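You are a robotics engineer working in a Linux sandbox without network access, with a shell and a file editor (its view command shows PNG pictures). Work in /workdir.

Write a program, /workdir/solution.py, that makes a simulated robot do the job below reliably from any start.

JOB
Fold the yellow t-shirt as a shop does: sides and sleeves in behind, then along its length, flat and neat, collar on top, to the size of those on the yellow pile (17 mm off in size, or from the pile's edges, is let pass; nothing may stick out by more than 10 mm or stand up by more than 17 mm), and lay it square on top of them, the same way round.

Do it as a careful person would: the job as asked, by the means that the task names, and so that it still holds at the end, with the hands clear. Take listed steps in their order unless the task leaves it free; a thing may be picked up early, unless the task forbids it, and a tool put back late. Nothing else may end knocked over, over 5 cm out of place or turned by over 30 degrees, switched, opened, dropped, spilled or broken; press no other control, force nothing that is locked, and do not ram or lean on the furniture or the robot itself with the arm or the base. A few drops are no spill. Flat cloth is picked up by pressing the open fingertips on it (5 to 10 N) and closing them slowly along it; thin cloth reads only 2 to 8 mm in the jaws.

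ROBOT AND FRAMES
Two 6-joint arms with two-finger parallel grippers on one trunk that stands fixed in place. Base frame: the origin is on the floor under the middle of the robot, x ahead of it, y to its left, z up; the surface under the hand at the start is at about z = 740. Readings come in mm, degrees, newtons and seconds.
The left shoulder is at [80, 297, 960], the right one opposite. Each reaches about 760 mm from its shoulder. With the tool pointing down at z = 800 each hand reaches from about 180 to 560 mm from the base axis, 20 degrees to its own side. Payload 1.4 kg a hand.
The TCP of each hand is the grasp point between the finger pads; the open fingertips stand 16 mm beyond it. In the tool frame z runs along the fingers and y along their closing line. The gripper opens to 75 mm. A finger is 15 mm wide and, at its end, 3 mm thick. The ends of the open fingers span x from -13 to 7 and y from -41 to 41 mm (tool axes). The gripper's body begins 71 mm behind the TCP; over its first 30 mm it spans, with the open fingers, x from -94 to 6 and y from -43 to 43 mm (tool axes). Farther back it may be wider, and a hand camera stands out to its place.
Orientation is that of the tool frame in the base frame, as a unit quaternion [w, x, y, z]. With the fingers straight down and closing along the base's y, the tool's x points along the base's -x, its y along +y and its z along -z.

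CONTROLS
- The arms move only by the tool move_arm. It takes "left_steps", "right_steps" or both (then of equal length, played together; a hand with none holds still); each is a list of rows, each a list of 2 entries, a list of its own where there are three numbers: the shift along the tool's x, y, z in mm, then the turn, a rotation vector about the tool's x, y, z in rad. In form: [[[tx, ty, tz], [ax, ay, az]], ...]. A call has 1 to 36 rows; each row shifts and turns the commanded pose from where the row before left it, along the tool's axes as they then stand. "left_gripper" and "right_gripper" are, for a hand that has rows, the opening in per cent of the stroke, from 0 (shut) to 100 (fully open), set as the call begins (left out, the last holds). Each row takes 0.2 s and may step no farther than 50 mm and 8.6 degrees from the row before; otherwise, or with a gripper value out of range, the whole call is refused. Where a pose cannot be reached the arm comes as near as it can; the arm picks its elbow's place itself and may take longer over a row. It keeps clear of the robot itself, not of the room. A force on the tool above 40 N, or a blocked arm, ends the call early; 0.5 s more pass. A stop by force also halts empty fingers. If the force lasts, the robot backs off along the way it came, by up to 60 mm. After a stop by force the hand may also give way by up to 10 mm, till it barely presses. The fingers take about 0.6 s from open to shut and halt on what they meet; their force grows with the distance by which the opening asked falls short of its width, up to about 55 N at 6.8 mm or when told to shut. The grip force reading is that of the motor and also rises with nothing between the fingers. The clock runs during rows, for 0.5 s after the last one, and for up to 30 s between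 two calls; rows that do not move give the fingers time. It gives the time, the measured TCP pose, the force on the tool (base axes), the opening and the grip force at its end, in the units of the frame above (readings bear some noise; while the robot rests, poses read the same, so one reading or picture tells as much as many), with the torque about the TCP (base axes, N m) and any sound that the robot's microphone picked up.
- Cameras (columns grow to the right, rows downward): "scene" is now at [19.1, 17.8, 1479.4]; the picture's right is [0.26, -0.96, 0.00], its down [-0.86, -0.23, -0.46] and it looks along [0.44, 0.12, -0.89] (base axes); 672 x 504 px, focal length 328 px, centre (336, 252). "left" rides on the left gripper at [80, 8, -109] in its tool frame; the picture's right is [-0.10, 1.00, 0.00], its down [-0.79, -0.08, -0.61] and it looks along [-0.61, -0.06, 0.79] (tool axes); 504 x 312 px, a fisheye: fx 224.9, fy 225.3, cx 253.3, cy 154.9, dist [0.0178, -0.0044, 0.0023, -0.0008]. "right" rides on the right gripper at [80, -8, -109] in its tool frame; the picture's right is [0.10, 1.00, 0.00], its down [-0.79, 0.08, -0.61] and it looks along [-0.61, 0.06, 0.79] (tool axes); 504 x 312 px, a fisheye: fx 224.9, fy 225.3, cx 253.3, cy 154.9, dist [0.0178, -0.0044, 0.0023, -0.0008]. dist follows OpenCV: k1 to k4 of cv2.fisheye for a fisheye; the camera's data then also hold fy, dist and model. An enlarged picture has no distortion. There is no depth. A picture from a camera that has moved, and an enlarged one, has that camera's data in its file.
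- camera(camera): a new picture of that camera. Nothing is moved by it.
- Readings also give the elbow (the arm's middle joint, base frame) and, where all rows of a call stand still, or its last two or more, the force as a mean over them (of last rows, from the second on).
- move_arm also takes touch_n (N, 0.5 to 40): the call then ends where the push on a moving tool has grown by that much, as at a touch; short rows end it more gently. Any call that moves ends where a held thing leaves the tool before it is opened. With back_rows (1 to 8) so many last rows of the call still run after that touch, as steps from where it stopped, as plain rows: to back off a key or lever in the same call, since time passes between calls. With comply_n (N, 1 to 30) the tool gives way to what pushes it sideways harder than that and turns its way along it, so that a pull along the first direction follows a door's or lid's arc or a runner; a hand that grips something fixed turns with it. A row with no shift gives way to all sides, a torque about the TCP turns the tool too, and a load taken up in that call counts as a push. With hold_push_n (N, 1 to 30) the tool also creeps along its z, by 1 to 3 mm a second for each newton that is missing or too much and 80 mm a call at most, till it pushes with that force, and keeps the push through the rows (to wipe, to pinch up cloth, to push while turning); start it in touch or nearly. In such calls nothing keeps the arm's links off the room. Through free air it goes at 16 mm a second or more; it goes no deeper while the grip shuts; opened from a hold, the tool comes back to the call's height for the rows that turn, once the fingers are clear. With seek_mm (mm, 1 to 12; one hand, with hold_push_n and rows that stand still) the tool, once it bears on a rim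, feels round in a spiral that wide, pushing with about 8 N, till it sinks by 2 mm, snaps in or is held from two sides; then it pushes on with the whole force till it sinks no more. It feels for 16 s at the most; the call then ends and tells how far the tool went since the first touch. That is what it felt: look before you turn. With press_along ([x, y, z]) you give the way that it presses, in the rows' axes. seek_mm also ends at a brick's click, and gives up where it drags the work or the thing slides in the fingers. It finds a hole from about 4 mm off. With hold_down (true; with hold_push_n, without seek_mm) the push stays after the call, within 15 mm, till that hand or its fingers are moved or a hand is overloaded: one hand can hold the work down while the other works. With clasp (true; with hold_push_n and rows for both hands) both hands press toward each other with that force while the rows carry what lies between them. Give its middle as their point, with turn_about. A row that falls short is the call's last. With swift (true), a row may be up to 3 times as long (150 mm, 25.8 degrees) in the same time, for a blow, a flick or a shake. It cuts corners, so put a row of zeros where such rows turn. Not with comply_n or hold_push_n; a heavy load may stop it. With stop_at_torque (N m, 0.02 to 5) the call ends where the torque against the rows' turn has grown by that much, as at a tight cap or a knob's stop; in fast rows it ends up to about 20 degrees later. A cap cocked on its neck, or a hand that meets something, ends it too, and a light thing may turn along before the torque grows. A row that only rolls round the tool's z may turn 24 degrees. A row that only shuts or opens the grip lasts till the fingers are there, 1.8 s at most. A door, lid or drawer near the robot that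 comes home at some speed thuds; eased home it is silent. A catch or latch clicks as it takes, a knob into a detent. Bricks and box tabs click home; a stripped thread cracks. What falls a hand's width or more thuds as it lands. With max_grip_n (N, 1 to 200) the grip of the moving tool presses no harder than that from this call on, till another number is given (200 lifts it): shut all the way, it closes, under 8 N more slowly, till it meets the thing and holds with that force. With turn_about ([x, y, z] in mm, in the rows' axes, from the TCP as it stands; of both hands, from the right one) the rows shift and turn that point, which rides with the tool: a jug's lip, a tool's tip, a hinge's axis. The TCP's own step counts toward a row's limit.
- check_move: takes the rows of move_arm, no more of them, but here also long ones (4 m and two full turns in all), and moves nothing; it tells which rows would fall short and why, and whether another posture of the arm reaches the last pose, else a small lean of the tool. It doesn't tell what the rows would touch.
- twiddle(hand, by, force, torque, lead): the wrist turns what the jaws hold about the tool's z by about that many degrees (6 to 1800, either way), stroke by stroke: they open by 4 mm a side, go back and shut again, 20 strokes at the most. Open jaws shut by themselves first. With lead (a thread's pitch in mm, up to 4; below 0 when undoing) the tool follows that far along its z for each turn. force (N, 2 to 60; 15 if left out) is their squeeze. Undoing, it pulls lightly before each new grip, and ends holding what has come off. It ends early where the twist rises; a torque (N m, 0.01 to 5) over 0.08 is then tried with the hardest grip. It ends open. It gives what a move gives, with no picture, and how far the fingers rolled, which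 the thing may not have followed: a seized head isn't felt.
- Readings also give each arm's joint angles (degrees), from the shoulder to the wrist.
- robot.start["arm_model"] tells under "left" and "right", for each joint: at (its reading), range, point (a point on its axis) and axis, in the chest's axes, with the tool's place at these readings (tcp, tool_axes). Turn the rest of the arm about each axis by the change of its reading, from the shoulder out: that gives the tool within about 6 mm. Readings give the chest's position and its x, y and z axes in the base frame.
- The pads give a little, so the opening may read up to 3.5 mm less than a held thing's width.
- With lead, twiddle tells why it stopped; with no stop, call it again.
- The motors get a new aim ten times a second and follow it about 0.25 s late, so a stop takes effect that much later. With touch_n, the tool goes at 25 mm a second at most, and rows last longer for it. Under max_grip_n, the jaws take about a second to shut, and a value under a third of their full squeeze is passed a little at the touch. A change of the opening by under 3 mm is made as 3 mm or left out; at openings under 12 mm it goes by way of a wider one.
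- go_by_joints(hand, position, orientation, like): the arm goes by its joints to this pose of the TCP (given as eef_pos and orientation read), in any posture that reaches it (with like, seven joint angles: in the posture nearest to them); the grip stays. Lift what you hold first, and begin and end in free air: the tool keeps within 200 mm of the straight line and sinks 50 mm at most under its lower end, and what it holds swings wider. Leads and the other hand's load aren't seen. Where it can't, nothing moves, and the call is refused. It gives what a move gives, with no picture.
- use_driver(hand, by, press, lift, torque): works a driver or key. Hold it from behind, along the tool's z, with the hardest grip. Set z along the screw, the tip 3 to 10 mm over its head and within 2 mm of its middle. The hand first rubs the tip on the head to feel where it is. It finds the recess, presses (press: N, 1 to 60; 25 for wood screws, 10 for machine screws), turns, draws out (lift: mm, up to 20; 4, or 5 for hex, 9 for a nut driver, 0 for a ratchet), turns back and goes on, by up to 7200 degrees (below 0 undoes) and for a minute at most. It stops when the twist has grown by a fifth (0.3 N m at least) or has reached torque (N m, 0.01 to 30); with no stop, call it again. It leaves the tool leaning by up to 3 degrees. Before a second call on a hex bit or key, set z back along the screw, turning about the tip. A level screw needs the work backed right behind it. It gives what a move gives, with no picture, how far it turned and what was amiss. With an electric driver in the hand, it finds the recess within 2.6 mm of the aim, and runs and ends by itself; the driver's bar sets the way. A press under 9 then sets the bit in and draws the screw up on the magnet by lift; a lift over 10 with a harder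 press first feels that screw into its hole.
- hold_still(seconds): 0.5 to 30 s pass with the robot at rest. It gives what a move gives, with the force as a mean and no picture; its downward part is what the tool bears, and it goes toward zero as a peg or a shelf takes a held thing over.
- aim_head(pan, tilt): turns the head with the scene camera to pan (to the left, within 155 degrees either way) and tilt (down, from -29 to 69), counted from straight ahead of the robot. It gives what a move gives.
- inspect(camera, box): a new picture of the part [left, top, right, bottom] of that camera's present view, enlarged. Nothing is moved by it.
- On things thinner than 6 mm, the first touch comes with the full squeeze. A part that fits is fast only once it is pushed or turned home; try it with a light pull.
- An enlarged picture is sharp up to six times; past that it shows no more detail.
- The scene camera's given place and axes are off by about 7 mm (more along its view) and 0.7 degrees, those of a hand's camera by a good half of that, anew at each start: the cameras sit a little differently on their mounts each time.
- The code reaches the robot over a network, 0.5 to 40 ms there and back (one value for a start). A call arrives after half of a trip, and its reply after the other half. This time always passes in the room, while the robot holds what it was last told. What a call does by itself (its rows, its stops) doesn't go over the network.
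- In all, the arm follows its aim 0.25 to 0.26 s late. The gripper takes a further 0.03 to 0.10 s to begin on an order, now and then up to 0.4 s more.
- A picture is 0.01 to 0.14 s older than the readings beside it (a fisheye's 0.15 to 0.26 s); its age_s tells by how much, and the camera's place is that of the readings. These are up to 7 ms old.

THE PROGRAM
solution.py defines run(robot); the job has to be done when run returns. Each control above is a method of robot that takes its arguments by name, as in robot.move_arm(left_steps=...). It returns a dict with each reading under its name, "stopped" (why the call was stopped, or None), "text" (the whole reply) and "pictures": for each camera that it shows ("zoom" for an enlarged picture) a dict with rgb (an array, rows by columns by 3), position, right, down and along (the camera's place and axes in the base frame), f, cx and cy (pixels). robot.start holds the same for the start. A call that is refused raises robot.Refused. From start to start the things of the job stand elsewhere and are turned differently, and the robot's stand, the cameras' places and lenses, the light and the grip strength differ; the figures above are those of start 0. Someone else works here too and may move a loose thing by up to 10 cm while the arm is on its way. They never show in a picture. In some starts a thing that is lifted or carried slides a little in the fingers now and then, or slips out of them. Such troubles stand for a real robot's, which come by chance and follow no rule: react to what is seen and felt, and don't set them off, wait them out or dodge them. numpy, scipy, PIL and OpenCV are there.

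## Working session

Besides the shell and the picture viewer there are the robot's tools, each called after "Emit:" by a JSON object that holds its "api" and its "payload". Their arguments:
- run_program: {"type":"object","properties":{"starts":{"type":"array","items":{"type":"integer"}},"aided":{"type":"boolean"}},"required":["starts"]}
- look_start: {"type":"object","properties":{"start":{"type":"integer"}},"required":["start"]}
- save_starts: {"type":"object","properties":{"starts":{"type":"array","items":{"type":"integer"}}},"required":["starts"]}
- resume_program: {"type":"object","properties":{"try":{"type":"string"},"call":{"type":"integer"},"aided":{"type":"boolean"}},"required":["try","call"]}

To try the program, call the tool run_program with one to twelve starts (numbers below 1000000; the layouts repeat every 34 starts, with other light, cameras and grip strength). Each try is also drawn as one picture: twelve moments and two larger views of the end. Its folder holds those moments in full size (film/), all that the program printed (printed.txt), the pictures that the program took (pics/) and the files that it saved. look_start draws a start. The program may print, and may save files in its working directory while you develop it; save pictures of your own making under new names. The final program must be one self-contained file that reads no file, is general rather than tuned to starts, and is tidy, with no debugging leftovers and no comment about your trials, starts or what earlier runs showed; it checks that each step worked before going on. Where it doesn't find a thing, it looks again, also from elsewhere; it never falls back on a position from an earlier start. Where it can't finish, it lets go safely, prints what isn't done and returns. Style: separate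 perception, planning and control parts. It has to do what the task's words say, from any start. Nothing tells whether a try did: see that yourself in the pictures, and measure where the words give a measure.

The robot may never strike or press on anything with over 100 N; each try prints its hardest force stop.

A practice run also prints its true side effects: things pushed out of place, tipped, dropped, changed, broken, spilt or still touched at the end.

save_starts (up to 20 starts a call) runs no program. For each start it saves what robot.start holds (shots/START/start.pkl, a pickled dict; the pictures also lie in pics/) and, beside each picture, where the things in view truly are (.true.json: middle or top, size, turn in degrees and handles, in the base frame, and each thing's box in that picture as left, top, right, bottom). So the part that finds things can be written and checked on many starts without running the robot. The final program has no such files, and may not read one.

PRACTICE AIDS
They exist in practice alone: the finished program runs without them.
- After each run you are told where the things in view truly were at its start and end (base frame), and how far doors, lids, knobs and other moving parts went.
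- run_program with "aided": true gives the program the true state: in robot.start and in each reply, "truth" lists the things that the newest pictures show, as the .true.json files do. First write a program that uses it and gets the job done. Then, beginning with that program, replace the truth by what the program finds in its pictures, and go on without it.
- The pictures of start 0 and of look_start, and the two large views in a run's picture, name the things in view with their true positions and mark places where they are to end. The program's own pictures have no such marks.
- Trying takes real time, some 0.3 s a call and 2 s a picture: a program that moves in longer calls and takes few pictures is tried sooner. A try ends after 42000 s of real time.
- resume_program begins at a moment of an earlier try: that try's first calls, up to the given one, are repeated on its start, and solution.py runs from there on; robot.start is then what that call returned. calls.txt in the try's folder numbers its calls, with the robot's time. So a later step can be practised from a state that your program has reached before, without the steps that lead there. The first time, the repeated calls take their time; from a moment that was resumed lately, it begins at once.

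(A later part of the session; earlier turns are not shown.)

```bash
        route = [self._pair(self.start, held + 20, 30, 10, 1, 3), self._pair(self.start, held + 34, 150, 40, tilt=3)]
        lifted = self.start.at(held + 34, 0)
        way = self.DRAWN_TO - lifted
        off = np.radians(wrap(self.start.angle - bearing(way)))
        for share in 0.33, 0.67, 1:
            swing = 2 * np.arctan(np.tan(off / 2) * np.exp(-share * np.linalg.norm(way) / self.TRAIL)) - off
            frame = Frame(lifted + share * way, self.start.angle + np.degrees(swing))
            route.append(self._pair(frame, 0, 150 + 35 * share, 50, tilt=3))
        return route, frame.moved((95 - held, 0))

    def lay(self, hem):
        """The route that lays the collar end over on the hem's half, which lies in this frame."""
        self.end = self._folded(hem)
        radius = np.mean(list(self.held.values())) - self.fold
        last = np.sqrt(radius ** 2 - (self.DROP - 25) ** 2)
        steps = ((hem.local(self.DRAWN_TO)[0] - self.fold - 12, 184, 60), (40, 178, 85), (-40, 165, 110),
                 (-0.62 * radius, 125, 135), (-0.9 * last, 80, 160), (-last, self.DROP, 180))
        return [self._pair(hem, self.fold + u, height, rise) for u, height, rise in steps]


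class EdgePull:
    """Pulls the folded shirt with the right hand, which holds all layers of its left (1) or right (-1) side."""

    stage = PACKET
    OUTSIDE, RELEASE = 11.0, 30.0
    ON_TABLE, ON_PILE = (TABLE_Z, 54, 14, 14), (PILE_TOP_Z + 4, 54, 4, 22)      # ground, opening, tilt, scoop

    def __init__(self, packet, start, end, side, at, on_pile):
        """One finger comes down on the cloth; the other, beside it and lower, slides under it as the jaws close."""
        self.start, self.end, self.side = start, end, side
        self.ground, opening, tilt, scoop = self.ON_PILE if on_pile else self.ON_TABLE
        ahead, rise = (opening / 2 + (0, 3) * np.ones(2)) * direction(tilt)
        tip = np.r_[start.at(at, packet.side_at(side, at) + side * (self.OUTSIDE - ahead)), self.ground + rise]
        self.pinches = {"right": Pinch(Goal(tip, start.angle, 10, -side * tilt, floor=self.ground + 36), opening,
                                       scoop=np.r_[-side * scoop * start.v, 0.7 * (2 - rise)], least=4.4,
                                       deeper=np.r_[5 * side * start.v, 0], steeper=-3 * side, thick=True)}
        self.away = [{"right": np.r_[side * out * end.v, up]} for out, up in ((10, 25), (48, 80))]

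    def _holding(self, hold, xy, z, angle, tilt):
        """The hand's goal while the held edge runs at this angle."""
        heading = hold.stance.heading + angle - self.start.angle
        return {"right": Goal(np.r_[xy, z], heading, hold.stance.lean, -self.side * tilt, floor=self.ground + 16, firm=1)}


def arc_frame(start, end, share):
    """The frame that far along the one steady curve which leads from start to end."""
    turn, chord = wrap(end.angle - start.angle), end.origin - start.origin
    length = share * np.linalg.norm(chord) * np.sinc(share * turn / 360) / np.sinc(turn / 360)
    return Frame(start.origin + length * direction(bearing(chord) + turn * (share - 1) / 2), start.angle + share * turn)


class Slide(EdgePull):
    """Pulls the folded shirt along one steady curve, low over the table or the pile."""

    def __init__(self, packet, start, end, side, at, on_pile):
        super().__init__(packet, start, end, side, at, on_pile)
        self.lift, self.tilt, self.step = (10, 10, 10) if on_pile else (21, 18, 24)

    def route(self, hold):
        grip, z = self.start.local(hold.xy), hold.stance.tip[2] + self.lift
        count = int(np.linalg.norm(self.end.put(grip) - hold.xy) / self.step) + 1
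        frames = [arc_frame(self.start, self.end, share) for share in np.linspace(0, 1, count + 1)]
        heights = [z] * count + [min(z, hold.stance.tip[2] + 13)]
        return [self._holding(hold, frame.put(grip), height, frame.angle, self.tilt) for frame, height in zip(frames, heights)]


@dataclass
class Corner:
    """A corner on the folded shirt's right side to tow it by; all in the shirt's frame."""
    grip: tuple         # where it is held
    sag: tuple          # the hanging cloth comes to lie as if it were held this far from there
    tail: tuple         # the corner across from it
    aside: tuple        # how far from its place the shirt is towed, to be pulled smooth by the other corner
    parallax: tuple     # how far the print of the held shirt seems to lie off
    sense: int          # -1 mirrors the ways
    cost: float

    def near_tail(self, u, v):
        return (np.abs(u - self.tail[0]) < 75) & (v > 10)


FOLD_CORNER = Corner((50, -70), (-17, 9), (200, 68), (0, 0), (5, 1.5), 1, 0)
COLLAR_CORNER = Corner((158, -68), (12, -14), (25, 68), (12, 12), (-3, -12), -1, 8)


class Steering:
    """Finds the hand's path onto the pile along which the tail, following like a trailer, comes to its place too."""

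    HEIGHTS = (14, 26, 40, 58, 280, 330, 410), (58, 76, 96, 100, 100, 76, 24)      # by the distance left
    SHARES = np.linspace(0, 1, 25)
    BOWS = np.array([(a, b) for a in np.arange(-150, 151, 15.0) for b in np.arange(-180, 91, 10.0)])

    def __init__(self, end, corner, grip, base):
        grip = np.add(grip, corner.sag)
        self.goal, self.tail_goal, self.sense, self.base = end.put(grip), end.put(corner.tail), corner.sense, base
        self.length, self.diagonal = np.linalg.norm(corner.tail - grip), bearing(corner.tail - grip)
        self.back = direction(end.angle + self.diagonal)

    def left(self, hand):
        return np.linalg.norm(hand - self.goal, axis=-1)

    def trail(self, paths, tail, drift=1):
        """Where the tail is at each point of the hand's paths. The lifted corner makes it drift to one side."""
        tails, left = [np.broadcast_to(tail, paths[:, 0].shape)], self.left(paths[:, 1:])
        rise = np.interp(left, *self.HEIGHTS) - np.interp(left, (15, 190), (52, -18))
        reaches = np.sqrt(self.length ** 2 - rise ** 2)
        steps = np.linalg.norm(np.diff(paths, axis=1), axis=2)
        turns = drift * self.sense * np.interp(left, (170, 210), (-2.5, -12)) * steps / reaches
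        for hand, reach, turn in zip(paths.swapaxes(0, 1)[1:], reaches.T, turns.T):
            way = tails[-1] - hand
            tails.append(hand + (np.minimum(reach, np.linalg.norm(way, axis=1)) * direction(bearing(way) + turn)).T)
        return np.stack(tails, 1)

    def steer(self, hand, tail):
        """The best of many bowed paths, and its cost. A pull too far off the diagonal would crease the shirt."""
        s, chord = self.SHARES[:, None], self.goal - hand
        bows = self.BOWS * min(np.linalg.norm(chord) / 250, 1) ** 0.5
        offsets = 3 * s * (1 - s) * (bows[:, None, :1] * (1 - s) + bows[:, None, 1:] * s)
        paths = hand + s * chord + offsets * direction(bearing(chord) - 90 * self.sense)
        tails, steps = self.trail(paths, tail), np.diff(paths, axis=1)
        slip = self.sense * wrap(bearing(steps) - bearing(paths - tails)[:, :-1])
        allowed = np.interp(self.left(paths[:, 1:]), (10, 50), (5, 30))
        strain = ((slip + 8) / 22) ** 2 + ((slip - np.clip(slip, -60, allowed)) / 6) ** 2
        overreach = np.maximum(np.linalg.norm(paths - self.base, axis=2).max(1) - 575, 0)
        miss = (tails[:, -1] - self.tail_goal) @ (self.back[::-1] * (-1, 1))
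        costs = (miss / 3.5) ** 2 + (strain * np.linalg.norm(steps, axis=2)).sum(1) / 150 + (overreach / 8) ** 2
        probe(self, miss=miss[costs.argmin()], slip=slip[costs.argmin(), ::4], bows=bows[costs.argmin()], over=overreach[costs.argmin()])
        return paths[costs.argmin()], float(costs.min())


class Tow(EdgePull):
    """Draws the folded shirt onto the pile by a corner, lifted high enough not to push the pile along."""

    LOOKS, LAST = (210, 165, 125, 90), (58, 40, 26, 14)      # distances left: for looks at the tail, and at the end

    def __init__(self, packet, start, place, corner, base, on_pile):
        super().__init__(packet, start, place.moved(corner.aside), -1, corner.grip[0], on_pile)
        self.corner, self.base = corner, base
        self.hold = self.steering = self.angle = None

    def _goal(self, xy, height):
        return self._holding(self.hold, xy, TABLE_Z + height, self.angle, np.interp(height, (24, 58), (18, 24)))

    def begin(self, hold):
        """The route that lifts the corner, and the distances left at which the legs of the tow end."""
        self.hold, self.angle, grip = hold, self.start.angle, self.start.local(hold.xy)
        self.steering = Steering(self.end, self.corner, grip, self.base)
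        hand = self.start.put(grip + self.corner.sag)
        left = self.steering.left(hand)
        heights = hold.stance.tip[2] - TABLE_Z + 15, np.interp(left, *Steering.HEIGHTS)
        note(f"  tow grip {grip} left {left:.0f} turn {self.end.angle - self.start.angle:.0f} clamp {hold.stance.heading - self.start.angle:.0f} {hold.stance.lean:.0f}")
        onward = hand + 8 * direction(self.start.angle + self.steering.diagonal + 180)
        return ([self._goal(hand, heights[0]), self._goal(onward, max(heights))],
                [look for look in self.LOOKS if look < left - 30] + [self.LAST[-1]])

    def leg(self, hand, shirt, until):
        """The route till this distance is left, and the frame in which the tail is then expected."""
        steering, tail = self.steering, shirt.put(self.corner.tail)
        path, cost = steering.steer(hand, tail)
        note(f"  leg to {until} hand {self.end.local(hand) - self.end.local(steering.goal)} tail {self.end.local(tail) - self.corner.tail} dist {np.linalg.norm(tail - hand):.0f} cost {cost:.1f} {steering.probe}")
        left = np.minimum.accumulate(steering.left(path))
        tails = steering.trail(path[None], tail)[0]
        swing = np.unwrap(bearing(steering.trail(path[None], tail, drift=0)[0] - path), period=360)
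        swing -= swing[0]
        angles = self.angle + swing + steering.SHARES * wrap(self.end.angle - self.angle - swing[-1])
        first = max(until, self.LAST[0])
        marks = np.r_[np.linspace(left[0], first, int(max(left[0] - first, 0) / 24) + 2)[1:], self.LAST[1:]]
        route = []
        for mark in marks[(marks >= until) & (marks < max(left[0], until + 1))]:
            *points, self.angle = (np.interp(-mark, -left, values) for values in (*path.T, *tails.T, angles))
            hand, tail = np.reshape(points, (2, 2))
            route.append(self._goal(hand, np.interp(mark, *Steering.HEIGHTS)))
        angle = self.angle + wrap(bearing(tail - hand) - steering.diagonal - self.angle)
        return route, Frame.through(self.corner.tail, tail, angle)

    def finish(self, hand, printed):
        """The last pull along the diagonal, by what the print shows to be missing."""
        way = -direction(self.steering.diagonal)
        off = self.end.local(printed.put(FOLDED_MIDDLE)) - FOLDED_MIDDLE - self.corner.parallax
        length = np.clip(-(off * way) @ (2, 1) / (way ** 2 @ (2, 1)), 0, 35)
        note(f"  finish off {off} pull {length:.0f}")
        return [self._goal(hand + length * rotated(way, self.end.angle), Steering.HEIGHTS[1][0])]


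def gap_between(a, b):
    """The room between two folded shirts, below zero where they overlap."""
    rim = a.put(along_outline(PACKET.outline, 10))
    beyond = np.abs(b.local(rim) - FOLDED_MIDDLE) - (FOLDED_LENGTH / 2, FOLDED_WIDTH / 2)
    return np.where(beyond.max(1) < 0, beyond.max(1), np.linalg.norm(np.maximum(beyond, 0), axis=1)).min()


def pull_point(start, end, v=-55.0):
    """Where along the line v the folded shirt has to be pulled to follow the steady curve from start to end."""
    turn, chord = wrap(end.angle - start.angle), end.put(FOLDED_MIDDLE) - start.put(FOLDED_MIDDLE)
    ahead, aside = direction(bearing(chord) - start.angle - turn / 2)
    lever = GYRATION ** 2 * np.radians(turn) / (np.linalg.norm(chord) + 1e-6)
    return FOLDED_MIDDLE[0] + lever * aside + (v + lever * ahead) * ahead / min(aside, -0.05)


def tow_starts(start, place, corner, goal):
    """Frames close beside the pile that the folded shirt can be slid to; `goal` is where the corner has to go."""
    for turn in range(-10, 71, 10):
        for way in range(-60, 11, 7):
            for distance in range(200, 400, 10):
                frame = Frame.through(corner.grip, goal + distance * direction(place.angle + 90 + corner.sense * way),
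                                      place.angle + corner.sense * turn)
                passing = (gap_between(arc_frame(start, frame, share), place) > 14 for share in (0.7, 0.8, 0.9))
                if gap_between(frame, place) > 22 and all(passing):
                    yield frame
                    break


def plan_approach(packet, place, base, eagerness):
    """The tow to this place on the pile, or the slide that has to come before it. Eagerness counts for the tow."""
    options, start = [], packet.frame
    for corner in FOLD_CORNER, COLLAR_CORNER:
        steering = Steering(place.moved(corner.aside), corner, corner.grip, base)

        def tow_cost(frame):
            return corner.cost + steering.steer(frame.put(corner.grip), frame.put(corner.tail))[1]

        options.append((tow_cost(start) - eagerness, Tow(packet, start, place, corner, base, False)))
        note(f"  direct {corner.sense} {options[-1][0]:.1f}")
        for frame in tow_starts(start, place, corner, steering.goal):
            wanted = pull_point(start, frame)
            at = np.clip(wanted, 45, 160)
            overreach = max(np.linalg.norm(frame.at(at, -55) - base) - 575, 0)
            near_robot = max(230 - frame.put(PACKET.outline)[:, 0].min(), 0)
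            cost = tow_cost(frame) + (overreach / 12) ** 2 + near_robot / 10 + min(abs(wanted - at) / 15, 4)
            options.append((cost, Slide(packet, start, frame, -1, at, False)))
            probe(options[-1][1], corner=corner.sense, at=at, cost=cost, **steering.probe)
    return min(options, key=lambda option: option[0])[1]


def misfit(shift, turn):
    """How far the folded shirt's ends and sides lie from the pile's, if it is off by this shift and turn."""
    return np.abs(shift) + 0.45 * np.multiply.outer(np.abs(np.radians(turn)), (FOLDED_WIDTH, FOLDED_LENGTH))


def offset(frame, place):
    """The shift of the folded shirt's middle from its place, and its turn."""
    return place.local(frame.put(FOLDED_MIDDLE)) - FOLDED_MIDDLE, wrap(frame.angle - place.angle)


def plan_nudge(packet, start, place, give=5.0):
    """The short slide on the pile that best squares the shirt up. The held edge gives before the rest follows."""
    (shift, turn), lengths, options = offset(start, place), np.arange(0, 61.0), []
    for side in 1, -1:
        for at in range(50, 171, 5):
            lever = np.array([at - FOLDED_MIDDLE[0], 60 * side])
            for slant in np.linspace(0, 1, 6):
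                way = direction(90 * side + slant * wrap(bearing(lever) - 90 * side))
                spin = np.degrees(lever[0] * way[1] - lever[1] * way[0]) / GYRATION ** 2
                costs = np.linalg.norm(misfit(shift + lengths[:, None] * way, turn + spin * lengths), 4, axis=1)
                best = (costs + 0.03 * lengths).argmin()
                end = start.moved((lengths[best] + give) * way, lengths[best] * spin, FOLDED_MIDDLE)
                options.append((costs[best] + 0.03 * lengths[best], end, side, at))
    return Slide(packet, start, *min(options, key=lambda option: option[0])[1:], True)


def plan_overlook(pile, chain):
    """The goal from which the right hand's camera sees all of the pile between the open fingers."""
    goal = Goal(np.r_[pile.at(65, 0), PILE_TOP_Z + 185], pile.angle, -10, slack=0.3)
    lean = chain.goal(chain.solve(goal)[0], goal).lean
    return goal.but(np.r_[-np.clip(3 * (lean - goal.lean), 0, 70) * pile.u, 0])
E
cat > f4.py <<'E'


# ---------------------------------------------------------------- control

FRICTION = np.radians([0.33, 1.0, 1.15, 1.85, 1.2, 1.5])     # how far each joint trails its command
STIFFNESS = np.array([80, 80, 80, 10, 10, 10.0])              # N m for each radian that a joint is held back
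FINGER_POINT = np.array([5.5, 2.5, 16.0])                     # a shut finger's point as the hand's camera sees it
ROW_MM, ROW_RAD, CALL_ROWS, STROKE = 48.0, np.radians(8.3), 13, 75.0


class Arm:
    """One arm: what it was told, what it reads, and what pictures and touches say about its true place."""

    def __init__(self, start, hand):
        self.hand, self.chain = hand, Chain(start, hand)
        # The errors of the joints (6), of the base's place (2), and of the camera's place (3) and turn (3).
        self.errors, self.seen_at = np.zeros(14), None
        self.doubt = np.diag(np.r_[np.radians([0.9, 1.5, 1.5, 2.2, 1.6, 2.3]), 6, 6, 4, 4, 5, [0.006] * 3] ** 2)
        self.read(start)
        self.goal = Goal(np.zeros(3), 0.0)
        self.halted()

    def read(self, reply):
        self.reading = {"position": reply[self.hand + "_eef_pos"], "orientation": reply[self.hand + "_orientation"],
                        "like": reply[self.hand + "_joint angles"]}
        self.joints = np.radians(self.reading["like"])[Chain.JOINTS]
        self.push = reply[self.hand + "_contact_force"][2]
        self.opening = reply[self.hand + "_opening"]

    def halted(self):
        """The measured pose has become the commanded one."""
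        self.command = np.array(self.reading["position"]), quaternion_matrix(self.reading["orientation"])
        self.lead, self.goal = np.zeros(6), self.stance

    @property
    def q(self):
        """The joints as they truly stand."""
        return self.joints + self.errors[:6]

    @property
    def tip(self):
        return self.chain.tip(self.q)

    @property
    def stance(self):
        return self.chain.goal(self.q, self.goal)

    def is_near(self, q):
        turn = Rot.from_matrix(self.chain.forward(q)[1].T @ self.chain.forward(self.q)[1]).magnitude()
        return np.linalg.norm(self.chain.tip(q) - self.tip) < 18 and turn < np.radians(8)

    def friction(self, q):
        """The friction grows at shoulder and elbow with the reach."""
        beyond = max(np.linalg.norm(self.chain.tip(q)[:2] - self.chain.base) - 200, 0)
        return FRICTION * (1 + beyond * np.array([0, 0.0027, 0.0004, 0, 0, 0]))

    def bend(self, q, load):
        """How far the command must lie beyond this posture for the fingertips to press down with the load."""
        tcp, tool, points, axes = self.chain.forward(q)
        return cross(axes, tcp + tool @ TIP - points) @ UP * -load / 1000 / STIFFNESS

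    def commands(self, postures, load):
        """The joint angles to command so that the joints, for all their friction, pass through these postures."""
        now, lead, commands = self.q, self.lead, []
        for q in postures:
            way, band = q - now, self.friction(q)
            moves = np.abs(way) > np.radians(0.13)
            keeps = (lead * way > 0) & (np.abs(np.abs(lead) / band - 1.1) < 0.5) & (len(postures) <= 4)
            lead = np.where(moves & ~keeps, np.sign(way) * band, lead)
            now = np.where(moves, q, now)
            commands.append(now - self.errors[:6] + lead + self.bend(now, load))
        return commands

    def arrived(self, command, joints, load):
        """A call has ended with this commanded pose, made from these joint angles."""
        band = 1.6 * self.friction(self.q)
        self.command, self.lead = command, np.clip(joints - self.joints - self.bend(self.q, load), -band, band)

    def _true_pose(self, errors):
        return self.chain.forward(self.joints + errors[:6], np.r_[errors[6:8], 0])[:2]

    def true_camera(self, camera, errors=None):
        """The hand's camera where it truly is, if the arm has these errors."""
        errors = self.errors if errors is None else errors
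        (read_tcp, read_tool), (tcp, tool) = self.chain.forward(self.joints)[:2], self._true_pose(errors)
        true = copy.copy(camera)
        true.position = tcp + tool @ (read_tool.T @ (camera.position - read_tcp) + errors[8:11])
        true.axes = tool @ Rot.from_rotvec(errors[11:]).as_matrix() @ read_tool.T @ camera.axes
        return true

    def believe(self, errors, doubt):
        self.errors, self.doubt = errors, (doubt + doubt.T) / 2
        self.chain.shift, self.chain.offsets = np.r_[errors[6:8], 0], errors[:6]

    def _slopes(self, measure):
        steps = np.diag(np.sqrt(np.diag(self.doubt)) * 0.01)
        return np.array([(measure(self.errors + step) - measure(self.errors)) / step.sum() for step in steps]).T

    def _learn(self, measure, seen, noise):
        """A Kalman step, unless what was seen is past belief."""
        slopes, news = self._slopes(measure), seen - measure(self.errors)
        spread = slopes @ self.doubt @ slopes.T + noise ** 2 * np.eye(len(news))
        if news @ np.linalg.solve(spread, news) < 25:
            gain = self.doubt @ slopes.T @ np.linalg.inv(spread)
            self.believe(self.errors + gain @ news, self.doubt - gain @ slopes @ self.doubt)

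    def learn_touch(self, z):
        """The fingertips rest on something at height z."""
        note(f"  {self.hand} touch: off {self.tip[2] - z:.1f}")
        self._learn(lambda errors: self.chain.tip(self.joints + errors[:6])[2:], z, 2.5)

    def learn_fingers(self, camera):
        """How the camera sits on its mount, from where it sees the points of the empty fingers."""
        for side in -1, 1:
            def pixel(errors):
                tcp, tool = self._true_pose(errors)
                point = (FINGER_POINT + (0, self.opening / 2, 0)) * (1, side, 1)
                return self.true_camera(camera, errors).project(tcp + tool @ point)

            seen = fingertip_pixel(camera, pixel(self.errors))
            if seen is not None:
                self._learn(pixel, seen, 1.5)

    def learn_place(self, camera, field, z):
        """Where the arm truly is, from cloth edges that the scene camera has mapped. False if they don't match."""
        if self.seen_at is not None:
            moved = min(np.abs(self.joints - self.seen_at).max() / 0.4, 1.0)
            self.doubt = self.doubt + np.diag([np.radians(0.08 + 0.25 * moved) ** 2] * 6 + [0] * 8)
        self.seen_at, pivot, true = self.joints, self.tip, self.true_camera(camera)

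        def move(errors):
            other = self.true_camera(camera, errors)
            turn = other.axes @ true.axes.T
            return np.r_[other.position - pivot - turn @ (true.position - pivot), Rot.from_matrix(turn).as_rotvec()]

        slopes = self._slopes(move)
        prior = slopes @ self.doubt @ slopes.T
        change, posterior, agree = register(true, field, z, prior, pivot)
        note(f"  {self.hand} sees: change {change[:3]} {np.degrees(change[3:])} share {agree.mean():.2f} n {agree.sum()} surprise {change @ np.linalg.solve(prior, change):.0f}")
        if agree.mean() < 0.25 or agree.sum() < 80 or change @ np.linalg.solve(prior, change) > 70:
            return False
        gain = self.doubt @ slopes.T @ np.linalg.inv(prior)
        self.believe(self.errors + gain @ change, self.doubt - gain @ (prior - posterior) @ gain.T)
        return True


class Motion:
    """Moves both arms together. Openings (mm) and loads (N) are given as {hand: value}."""

    def __init__(self, robot):
        self.robot = robot
        self.arms = {hand: Arm(robot.start, hand) for hand in HANDS}
        self.chains = {hand: arm.chain for hand, arm in self.arms.items()}

    def _read(self, reply):
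        for arm in self.arms.values():
            arm.read(reply)
        probe(self, t=reply["t"])

    def settle(self, hands):
        """Command the measured pose, so that it is known again what the arms are told."""
        for hand in hands:
            reading = {name: [float(x) for x in value] for name, value in self.arms[hand].reading.items()}
            try:
                self._read(self.robot.go_by_joints(hand=hand, **reading))
            except self.robot.Refused as refusal:
                note(f"  settle refused {refusal}")
                self._read(self.robot.hold_still(seconds=0.5))
            self.arms[hand].halted()

    def _call(self, rows, openings=None, **options):
        """One call with these rows for each hand. False if it was stopped or fell short."""
        options.update({hand + "_steps": steps for hand, steps in rows.items()})
        options.update({hand + "_gripper": 100 * openings[hand] / STROKE for hand in rows if openings})
        try:
            reply = self.robot.move_arm(**options)
        except self.robot.Refused as refusal:
            self._read(self.robot.hold_still(seconds=0.5))
            self.settle(rows)
            raise Setback(f"a move was refused ({refusal})") from refusal
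        self._read(reply)
        if reply["stopped"]:
            note(f"  STOP {reply['stopped']}")
            for arm in self.arms.values():
                arm.halted()
        elif any("hand out of reach" in name for name in reply):
            note(f"  SHORT {[(k[:5], v) for k, v in reply.items() if 'out of reach' in k]}")
            self.settle(rows)
        else:
            return True
        return False

    def _rows(self, commands):
        """Rows of {hand: (step, pose after it, joint angles aimed at)} that pass through the commands."""
        rows, last = [], {hand: self.arms[hand].command for hand in commands}
        for aims in zip(*commands.values()):
            steps = {}
            for hand, joints in zip(commands, aims):
                (place, tool), (tcp, axes) = last[hand], self.chains[hand].forward(joints)[:2]
                steps[hand] = tcp - place, Rot.from_matrix(tool.T @ axes).as_rotvec(), joints
            parts = 1 + int(max(max(np.linalg.norm(shift) / ROW_MM, np.linalg.norm(turn) / ROW_RAD)
                                for shift, turn, _ in steps.values()))
            for _ in range(parts):
                rows.append({})
                for hand, (shift, turn, joints) in steps.items():
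                    place, tool = last[hand]
                    last[hand] = place + shift / parts, tool @ Rot.from_rotvec(turn / parts).as_matrix()
                    rows[-1][hand] = [(tool.T @ shift / parts).tolist(), (turn / parts).tolist()], last[hand], joints
        return rows

    def follow(self, postures, openings=None, rest=0, loads=None):
        """Play lists of true postures, and then rest for so many rows. False if that ended early."""
        loads = loads or dict.fromkeys(postures, 0.0)
        rows = self._rows({hand: self.arms[hand].commands(way + way[-1:] * rest, loads[hand])
                           for hand, way in postures.items()})
        calls = -(-len(rows) // CALL_ROWS)
        for i in range(calls):
            part = rows[i * len(rows) // calls:(i + 1) * len(rows) // calls]
            if not self._call({hand: [row[hand][0] for row in part] for hand in postures}, openings):
                return False
            for hand in postures:
                self.arms[hand].arrived(*part[-1][hand][1:], loads[hand])
        return True

    def _arrive(self, postures, openings, rest):
        """Follow the postures through free air. False if the arms haven't come to the last ones."""
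        if not self.follow(postures, openings, rest):
            return False
        astray = [hand for hand, way in postures.items() if not self.arms[hand].is_near(way[-1])]
        if astray: note(f"  ASTRAY {[(h, self.arms[h].tip - self.chains[h].tip(postures[h][-1])) for h in astray]}")
        self.settle(astray)
        return not astray

    def _goal_rows(self, route, step):
        rows, starts = [], {hand: self.arms[hand].goal for hand in route[0]}
        for ends in route:
            count = max(starts[hand].rows_to(ends[hand], step) for hand in ends)
            rows += [{hand: starts[hand].toward(ends[hand], i / count) for hand in ends} for i in range(1, count + 1)]
            starts = ends
        return rows

    def _postures(self, rows, caution=0):
        postures, now = {hand: [] for hand in rows[0]}, {hand: arm.q for hand, arm in self.arms.items()}
        for row in rows:
            now = solve_both(self.chains, row, now, True, caution)
            for hand in row:
                postures[hand].append(now[hand])
        return postures

    def _aim_at(self, goals):
        for hand, goal in goals.items():
            self.arms[hand].goal = goal

    def nearest(self, rows):
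        """Which of the {hand: goal} the fingertips are nearest to."""
        return np.argmin([sum(np.linalg.norm(goal.tip - self.arms[hand].tip) for hand, goal in row.items()) for row in rows])

    def glide(self, route, step, openings=None, check=lambda: None):
        """Move the fingertips through a list of {hand: goal} in straight lines, at `step` mm a row."""
        rows = self._goal_rows(route, step)
        for caution in range(3):
            arrived = self._arrive(self._postures(rows, caution), openings, 0)
            check()
            if arrived:
                break
            rows = rows[self.nearest(rows):]
        if max(np.linalg.norm(goal.tip - self.arms[hand].tip) for hand, goal in route[-1].items()) > 35:
            raise Setback("an arm didn't get where it should")
        self._aim_at(route[-1])

    def feel(self, goals, step, **options):
        """A straight move that is meant to end in touch, and so may end early."""
        self.follow(self._postures(self._goal_rows([goals], step)), **options)
        self._aim_at(goals)

    def _swing(self, ends, clear=850.0):
        """Postures that lead by the joints to these, with the fingertips kept high on the way."""
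        count, postures = 2, {}
        for hand, end in ends.items():
            poses = [self.chains[hand].forward(q)[:2] for q in np.linspace(self.arms[hand].q, end, 9)]
            for (a, a_axes), (b, b_axes) in zip(poses, poses[1:]):
                rows = max(np.linalg.norm(b - a) / 40, Rot.from_matrix(a_axes.T @ b_axes).magnitude() / 0.125)
                count = max(count, int(np.ceil(8 * rows)))
        for hand, end in ends.items():
            arm, chain, postures[hand] = self.arms[hand], self.chains[hand], []
            for i, q in enumerate(np.linspace(arm.q, end, count + 1)[1:-1], 1):
                goal = chain.goal(q, Goal(arm.tip, 0.0, slack=0.3))
                height = min(clear, arm.tip[2] + 25 * i, chain.tip(end)[2] + 25 * (count - i))
                postures[hand].append(chain.solve(goal.but(UP * max(height - goal.tip[2], 0)), q)[0])
            postures[hand].append(end)
        return postures

    def gap(self, postures):
        return ball_gaps(*(arm.chain.balls(postures.get(hand, arm.q)) for hand, arm in self.arms.items())).min()

    def _safest_order(self, ends):
        """Both arms together, or one after the other where that keeps them farther apart."""
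        def merit(order):
            postures, least = {}, 40.0
            for hands in order:
                for share in np.linspace(0.1, 1, 10):
                    postures.update({hand: (1 - share) * self.arms[hand].q + share * ends[hand] for hand in hands})
                    least = min(least, self.gap(postures))
            return least - 5 * len(order)

        in_turn = [[(hand,), (OTHER[hand],)] for hand in ends if OTHER[hand] in ends]
        return max([[tuple(ends)]] + in_turn, key=merit)

    def travel(self, goals, openings=None, rest=0):
        """Take the empty hands to the goals."""
        for caution in range(3):
            ends = solve_both(self.chains, goals, {hand: arm.q for hand, arm in self.arms.items() if hand not in goals},
                              caution=caution)
            order = self._safest_order({hand: ends[hand] for hand in goals})
            if all(self._arrive(self._swing({hand: ends[hand] for hand in hands}), openings, rest * (hands is order[-1]))
                   for hands in order):
                return self._aim_at(goals)
        raise Setback("an arm didn't get where it should")

    def bear(self, loads):
        """Press straight down, from where the fingertips rest."""
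        for hand, load in loads.items():
            arm = self.arms[hand]
            arm.lead = np.clip(arm.bend(arm.q, load), -arm.friction(arm.q) / 2, arm.friction(arm.q) / 2)
        self.follow({hand: [self.arms[hand].q] for hand in loads}, loads=loads)

    def grip(self, openings, **options):
        """Set the jaws and leave the arms as they are."""
        self._call({hand: [[[0, 0, 0], [0, 0, 0]]] for hand in openings}, openings, **options)


class Hands:
    """Takes cloth up, carries it and lets go of it."""

    LOAD, SQUEEZE = 7.0, 40.0

    def __init__(self, robot):
        self.robot, self.motion = robot, Motion(robot)
        self.arms, self.chains = self.motion.arms, self.motion.chains
        self.way = []      # the goals passed since the cloth was taken up

    def park(self):
        self.motion.travel(PARK)

    def picture(self, hand):
        return Camera(self.robot.camera(camera=hand)["pictures"][hand])

    def hover(self, pinches):
        self.motion.travel({hand: pinch.goal.but(UP * (70 + 10 * pinch.thick)) for hand, pinch in pinches.items()},
                           {hand: pinch.opening for hand, pinch in pinches.items()}, rest=2)

    def find_bearings(self, hand, field, z):
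        """Match what the hand sees with the distance field of the cloth's edge; if need be from higher up."""
        arm = self.arms[hand]
        for _ in range(3):
            camera = self.picture(hand)
            arm.learn_fingers(camera)
            if arm.learn_place(camera, field, z):
                return
            self.motion.travel({hand: arm.goal.but(UP * 45, slack=0.5)}, rest=2)
        raise Setback("a hand doesn't see the cloth where it should be")

    def _press(self, pinches, load):
        """Lower the open fingertips till they touch, and press."""
        goals = {hand: pinch.goal for hand, pinch in pinches.items()}
        for depth in 2, 7, 12, 17:
            self.motion.feel({hand: goal.but(-UP * depth) for hand, goal in goals.items()}, 9.5)
            goals = {hand: goal for hand, goal in goals.items()
                     if self.arms[hand].push < 5 and self.arms[hand].tip[2] < goal.tip[2] - depth + 5}
            if not goals:
                break
        self.motion.bear(dict.fromkeys(pinches, load))
        weak = [hand for hand in pinches if self.arms[hand].push < 0.8 * self.LOAD]
        if weak:
            self.motion.bear(dict.fromkeys(weak, load))
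        state(self.motion, f"press {depth} {weak}", pinches)
        for hand, pinch in pinches.items():
            arm, goal = self.arms[hand], pinch.goal
            if not pinch.thick and abs(arm.tip[2] - goal.tip[2]) < 14:
                arm.learn_touch(max(goal.tip[2] + 1, TABLE_Z + (arm.opening / 2 + 3) * abs(direction(goal.tilt)[1])))
            arm.goal = replace(goal, tip=arm.tip) if pinch.thick else arm.stance

    def _close(self, pinches):
        shut, scoops = dict.fromkeys(pinches, 0.0), [np.linalg.norm(0 if p.scoop is None else p.scoop) for p in pinches.values()]
        if not any(scoops):
            return self.motion.grip(shut, max_grip_n=self.SQUEEZE)
        rows = 3 + any(pinch.thick for pinch in pinches.values())
        self.motion.feel({hand: self.arms[hand].goal.but(pinch.scoop) for hand, pinch in pinches.items()}, max(scoops) / rows,
                         openings=shut, rest=7 - rows, loads=dict.fromkeys(pinches, self.LOAD))

    def pinch(self, pinches):
        """Take the cloth up from over the goals, trying again where a hand misses it. Gives {hand: hold}."""
        holds = {}
        for attempt in range(3):
            self.motion.glide([{hand: pinch.goal.but(UP * (26 + 10 * pinch.thick)) for hand, pinch in pinches.items()}], 15,
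                              {hand: pinch.opening for hand, pinch in pinches.items()})
            self._press(pinches, self.LOAD + 2 * attempt)
            peek(self, pinches)
            self._close(pinches)
            peek(self, pinches)
            note("  landed " + str({h: ((self.arms[h].tip - p.goal.tip).round(1), self.arms[h].opening, self.arms[h].push) for h, p in pinches.items()}))
            holds.update({hand: Hold(pinch, self.arms[hand].stance) for hand, pinch in pinches.items()
                          if pinch.least < self.arms[hand].opening < THICKEST})
            pinches = {hand: pinch.again() for hand, pinch in pinches.items() if hand not in holds}
            if not pinches:
                self.way = [{hand: self.arms[hand].goal for hand in holds}]
                return holds
            note("  MISSED " + str(list(pinches)))
            self.motion.grip(dict.fromkeys(pinches, 26.0))
            self.motion.glide([{hand: pinch.goal.but(UP * 48 + 6 * np.array(pinch.deeper) * pinch.thick)
                                for hand, pinch in pinches.items()}], 20)
        raise Setback("the cloth can't be taken up")

    def _check_hold(self):
        if any(self.arms[hand].opening < THINNEST for hand in self.way[0]):
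            raise Setback("the cloth has slipped out of the fingers")

    def carry(self, route, step):
        self.way += route
        self.motion.glide(route, step, check=self._check_hold)

    def release(self, away, openings=None):
        """Open the jaws, and leave by a list of {hand: shift from here}."""
        state(self.motion, "laid", away[0])
        self.way = []
        self.motion.grip(openings or dict.fromkeys(away[0], 40.0))
        self.motion.glide([{hand: self.arms[hand].goal.but(shift, slack=0.5) for hand, shift in row.items()} for row in away], 19)

    def put_back(self):
        """Let go of whatever is held: what hangs from two hands is first taken back the way it came."""
        way, self.way = self.way, []
        held = [hand for hand, arm in self.arms.items() if arm.opening < THICKEST]
        if way and len(way[0]) > 1 and max(arm.tip[2] for arm in self.arms.values()) > TABLE_Z + 70:
            back = way[self.motion.nearest(way)::-1]
            self.motion.glide(back[:-1] + [{hand: goal.but(UP * 15) for hand, goal in way[0].items()}], 25)
        if held:
            self.release([dict.fromkeys(held, UP * 70)])
E
```

```text
(no output)
```

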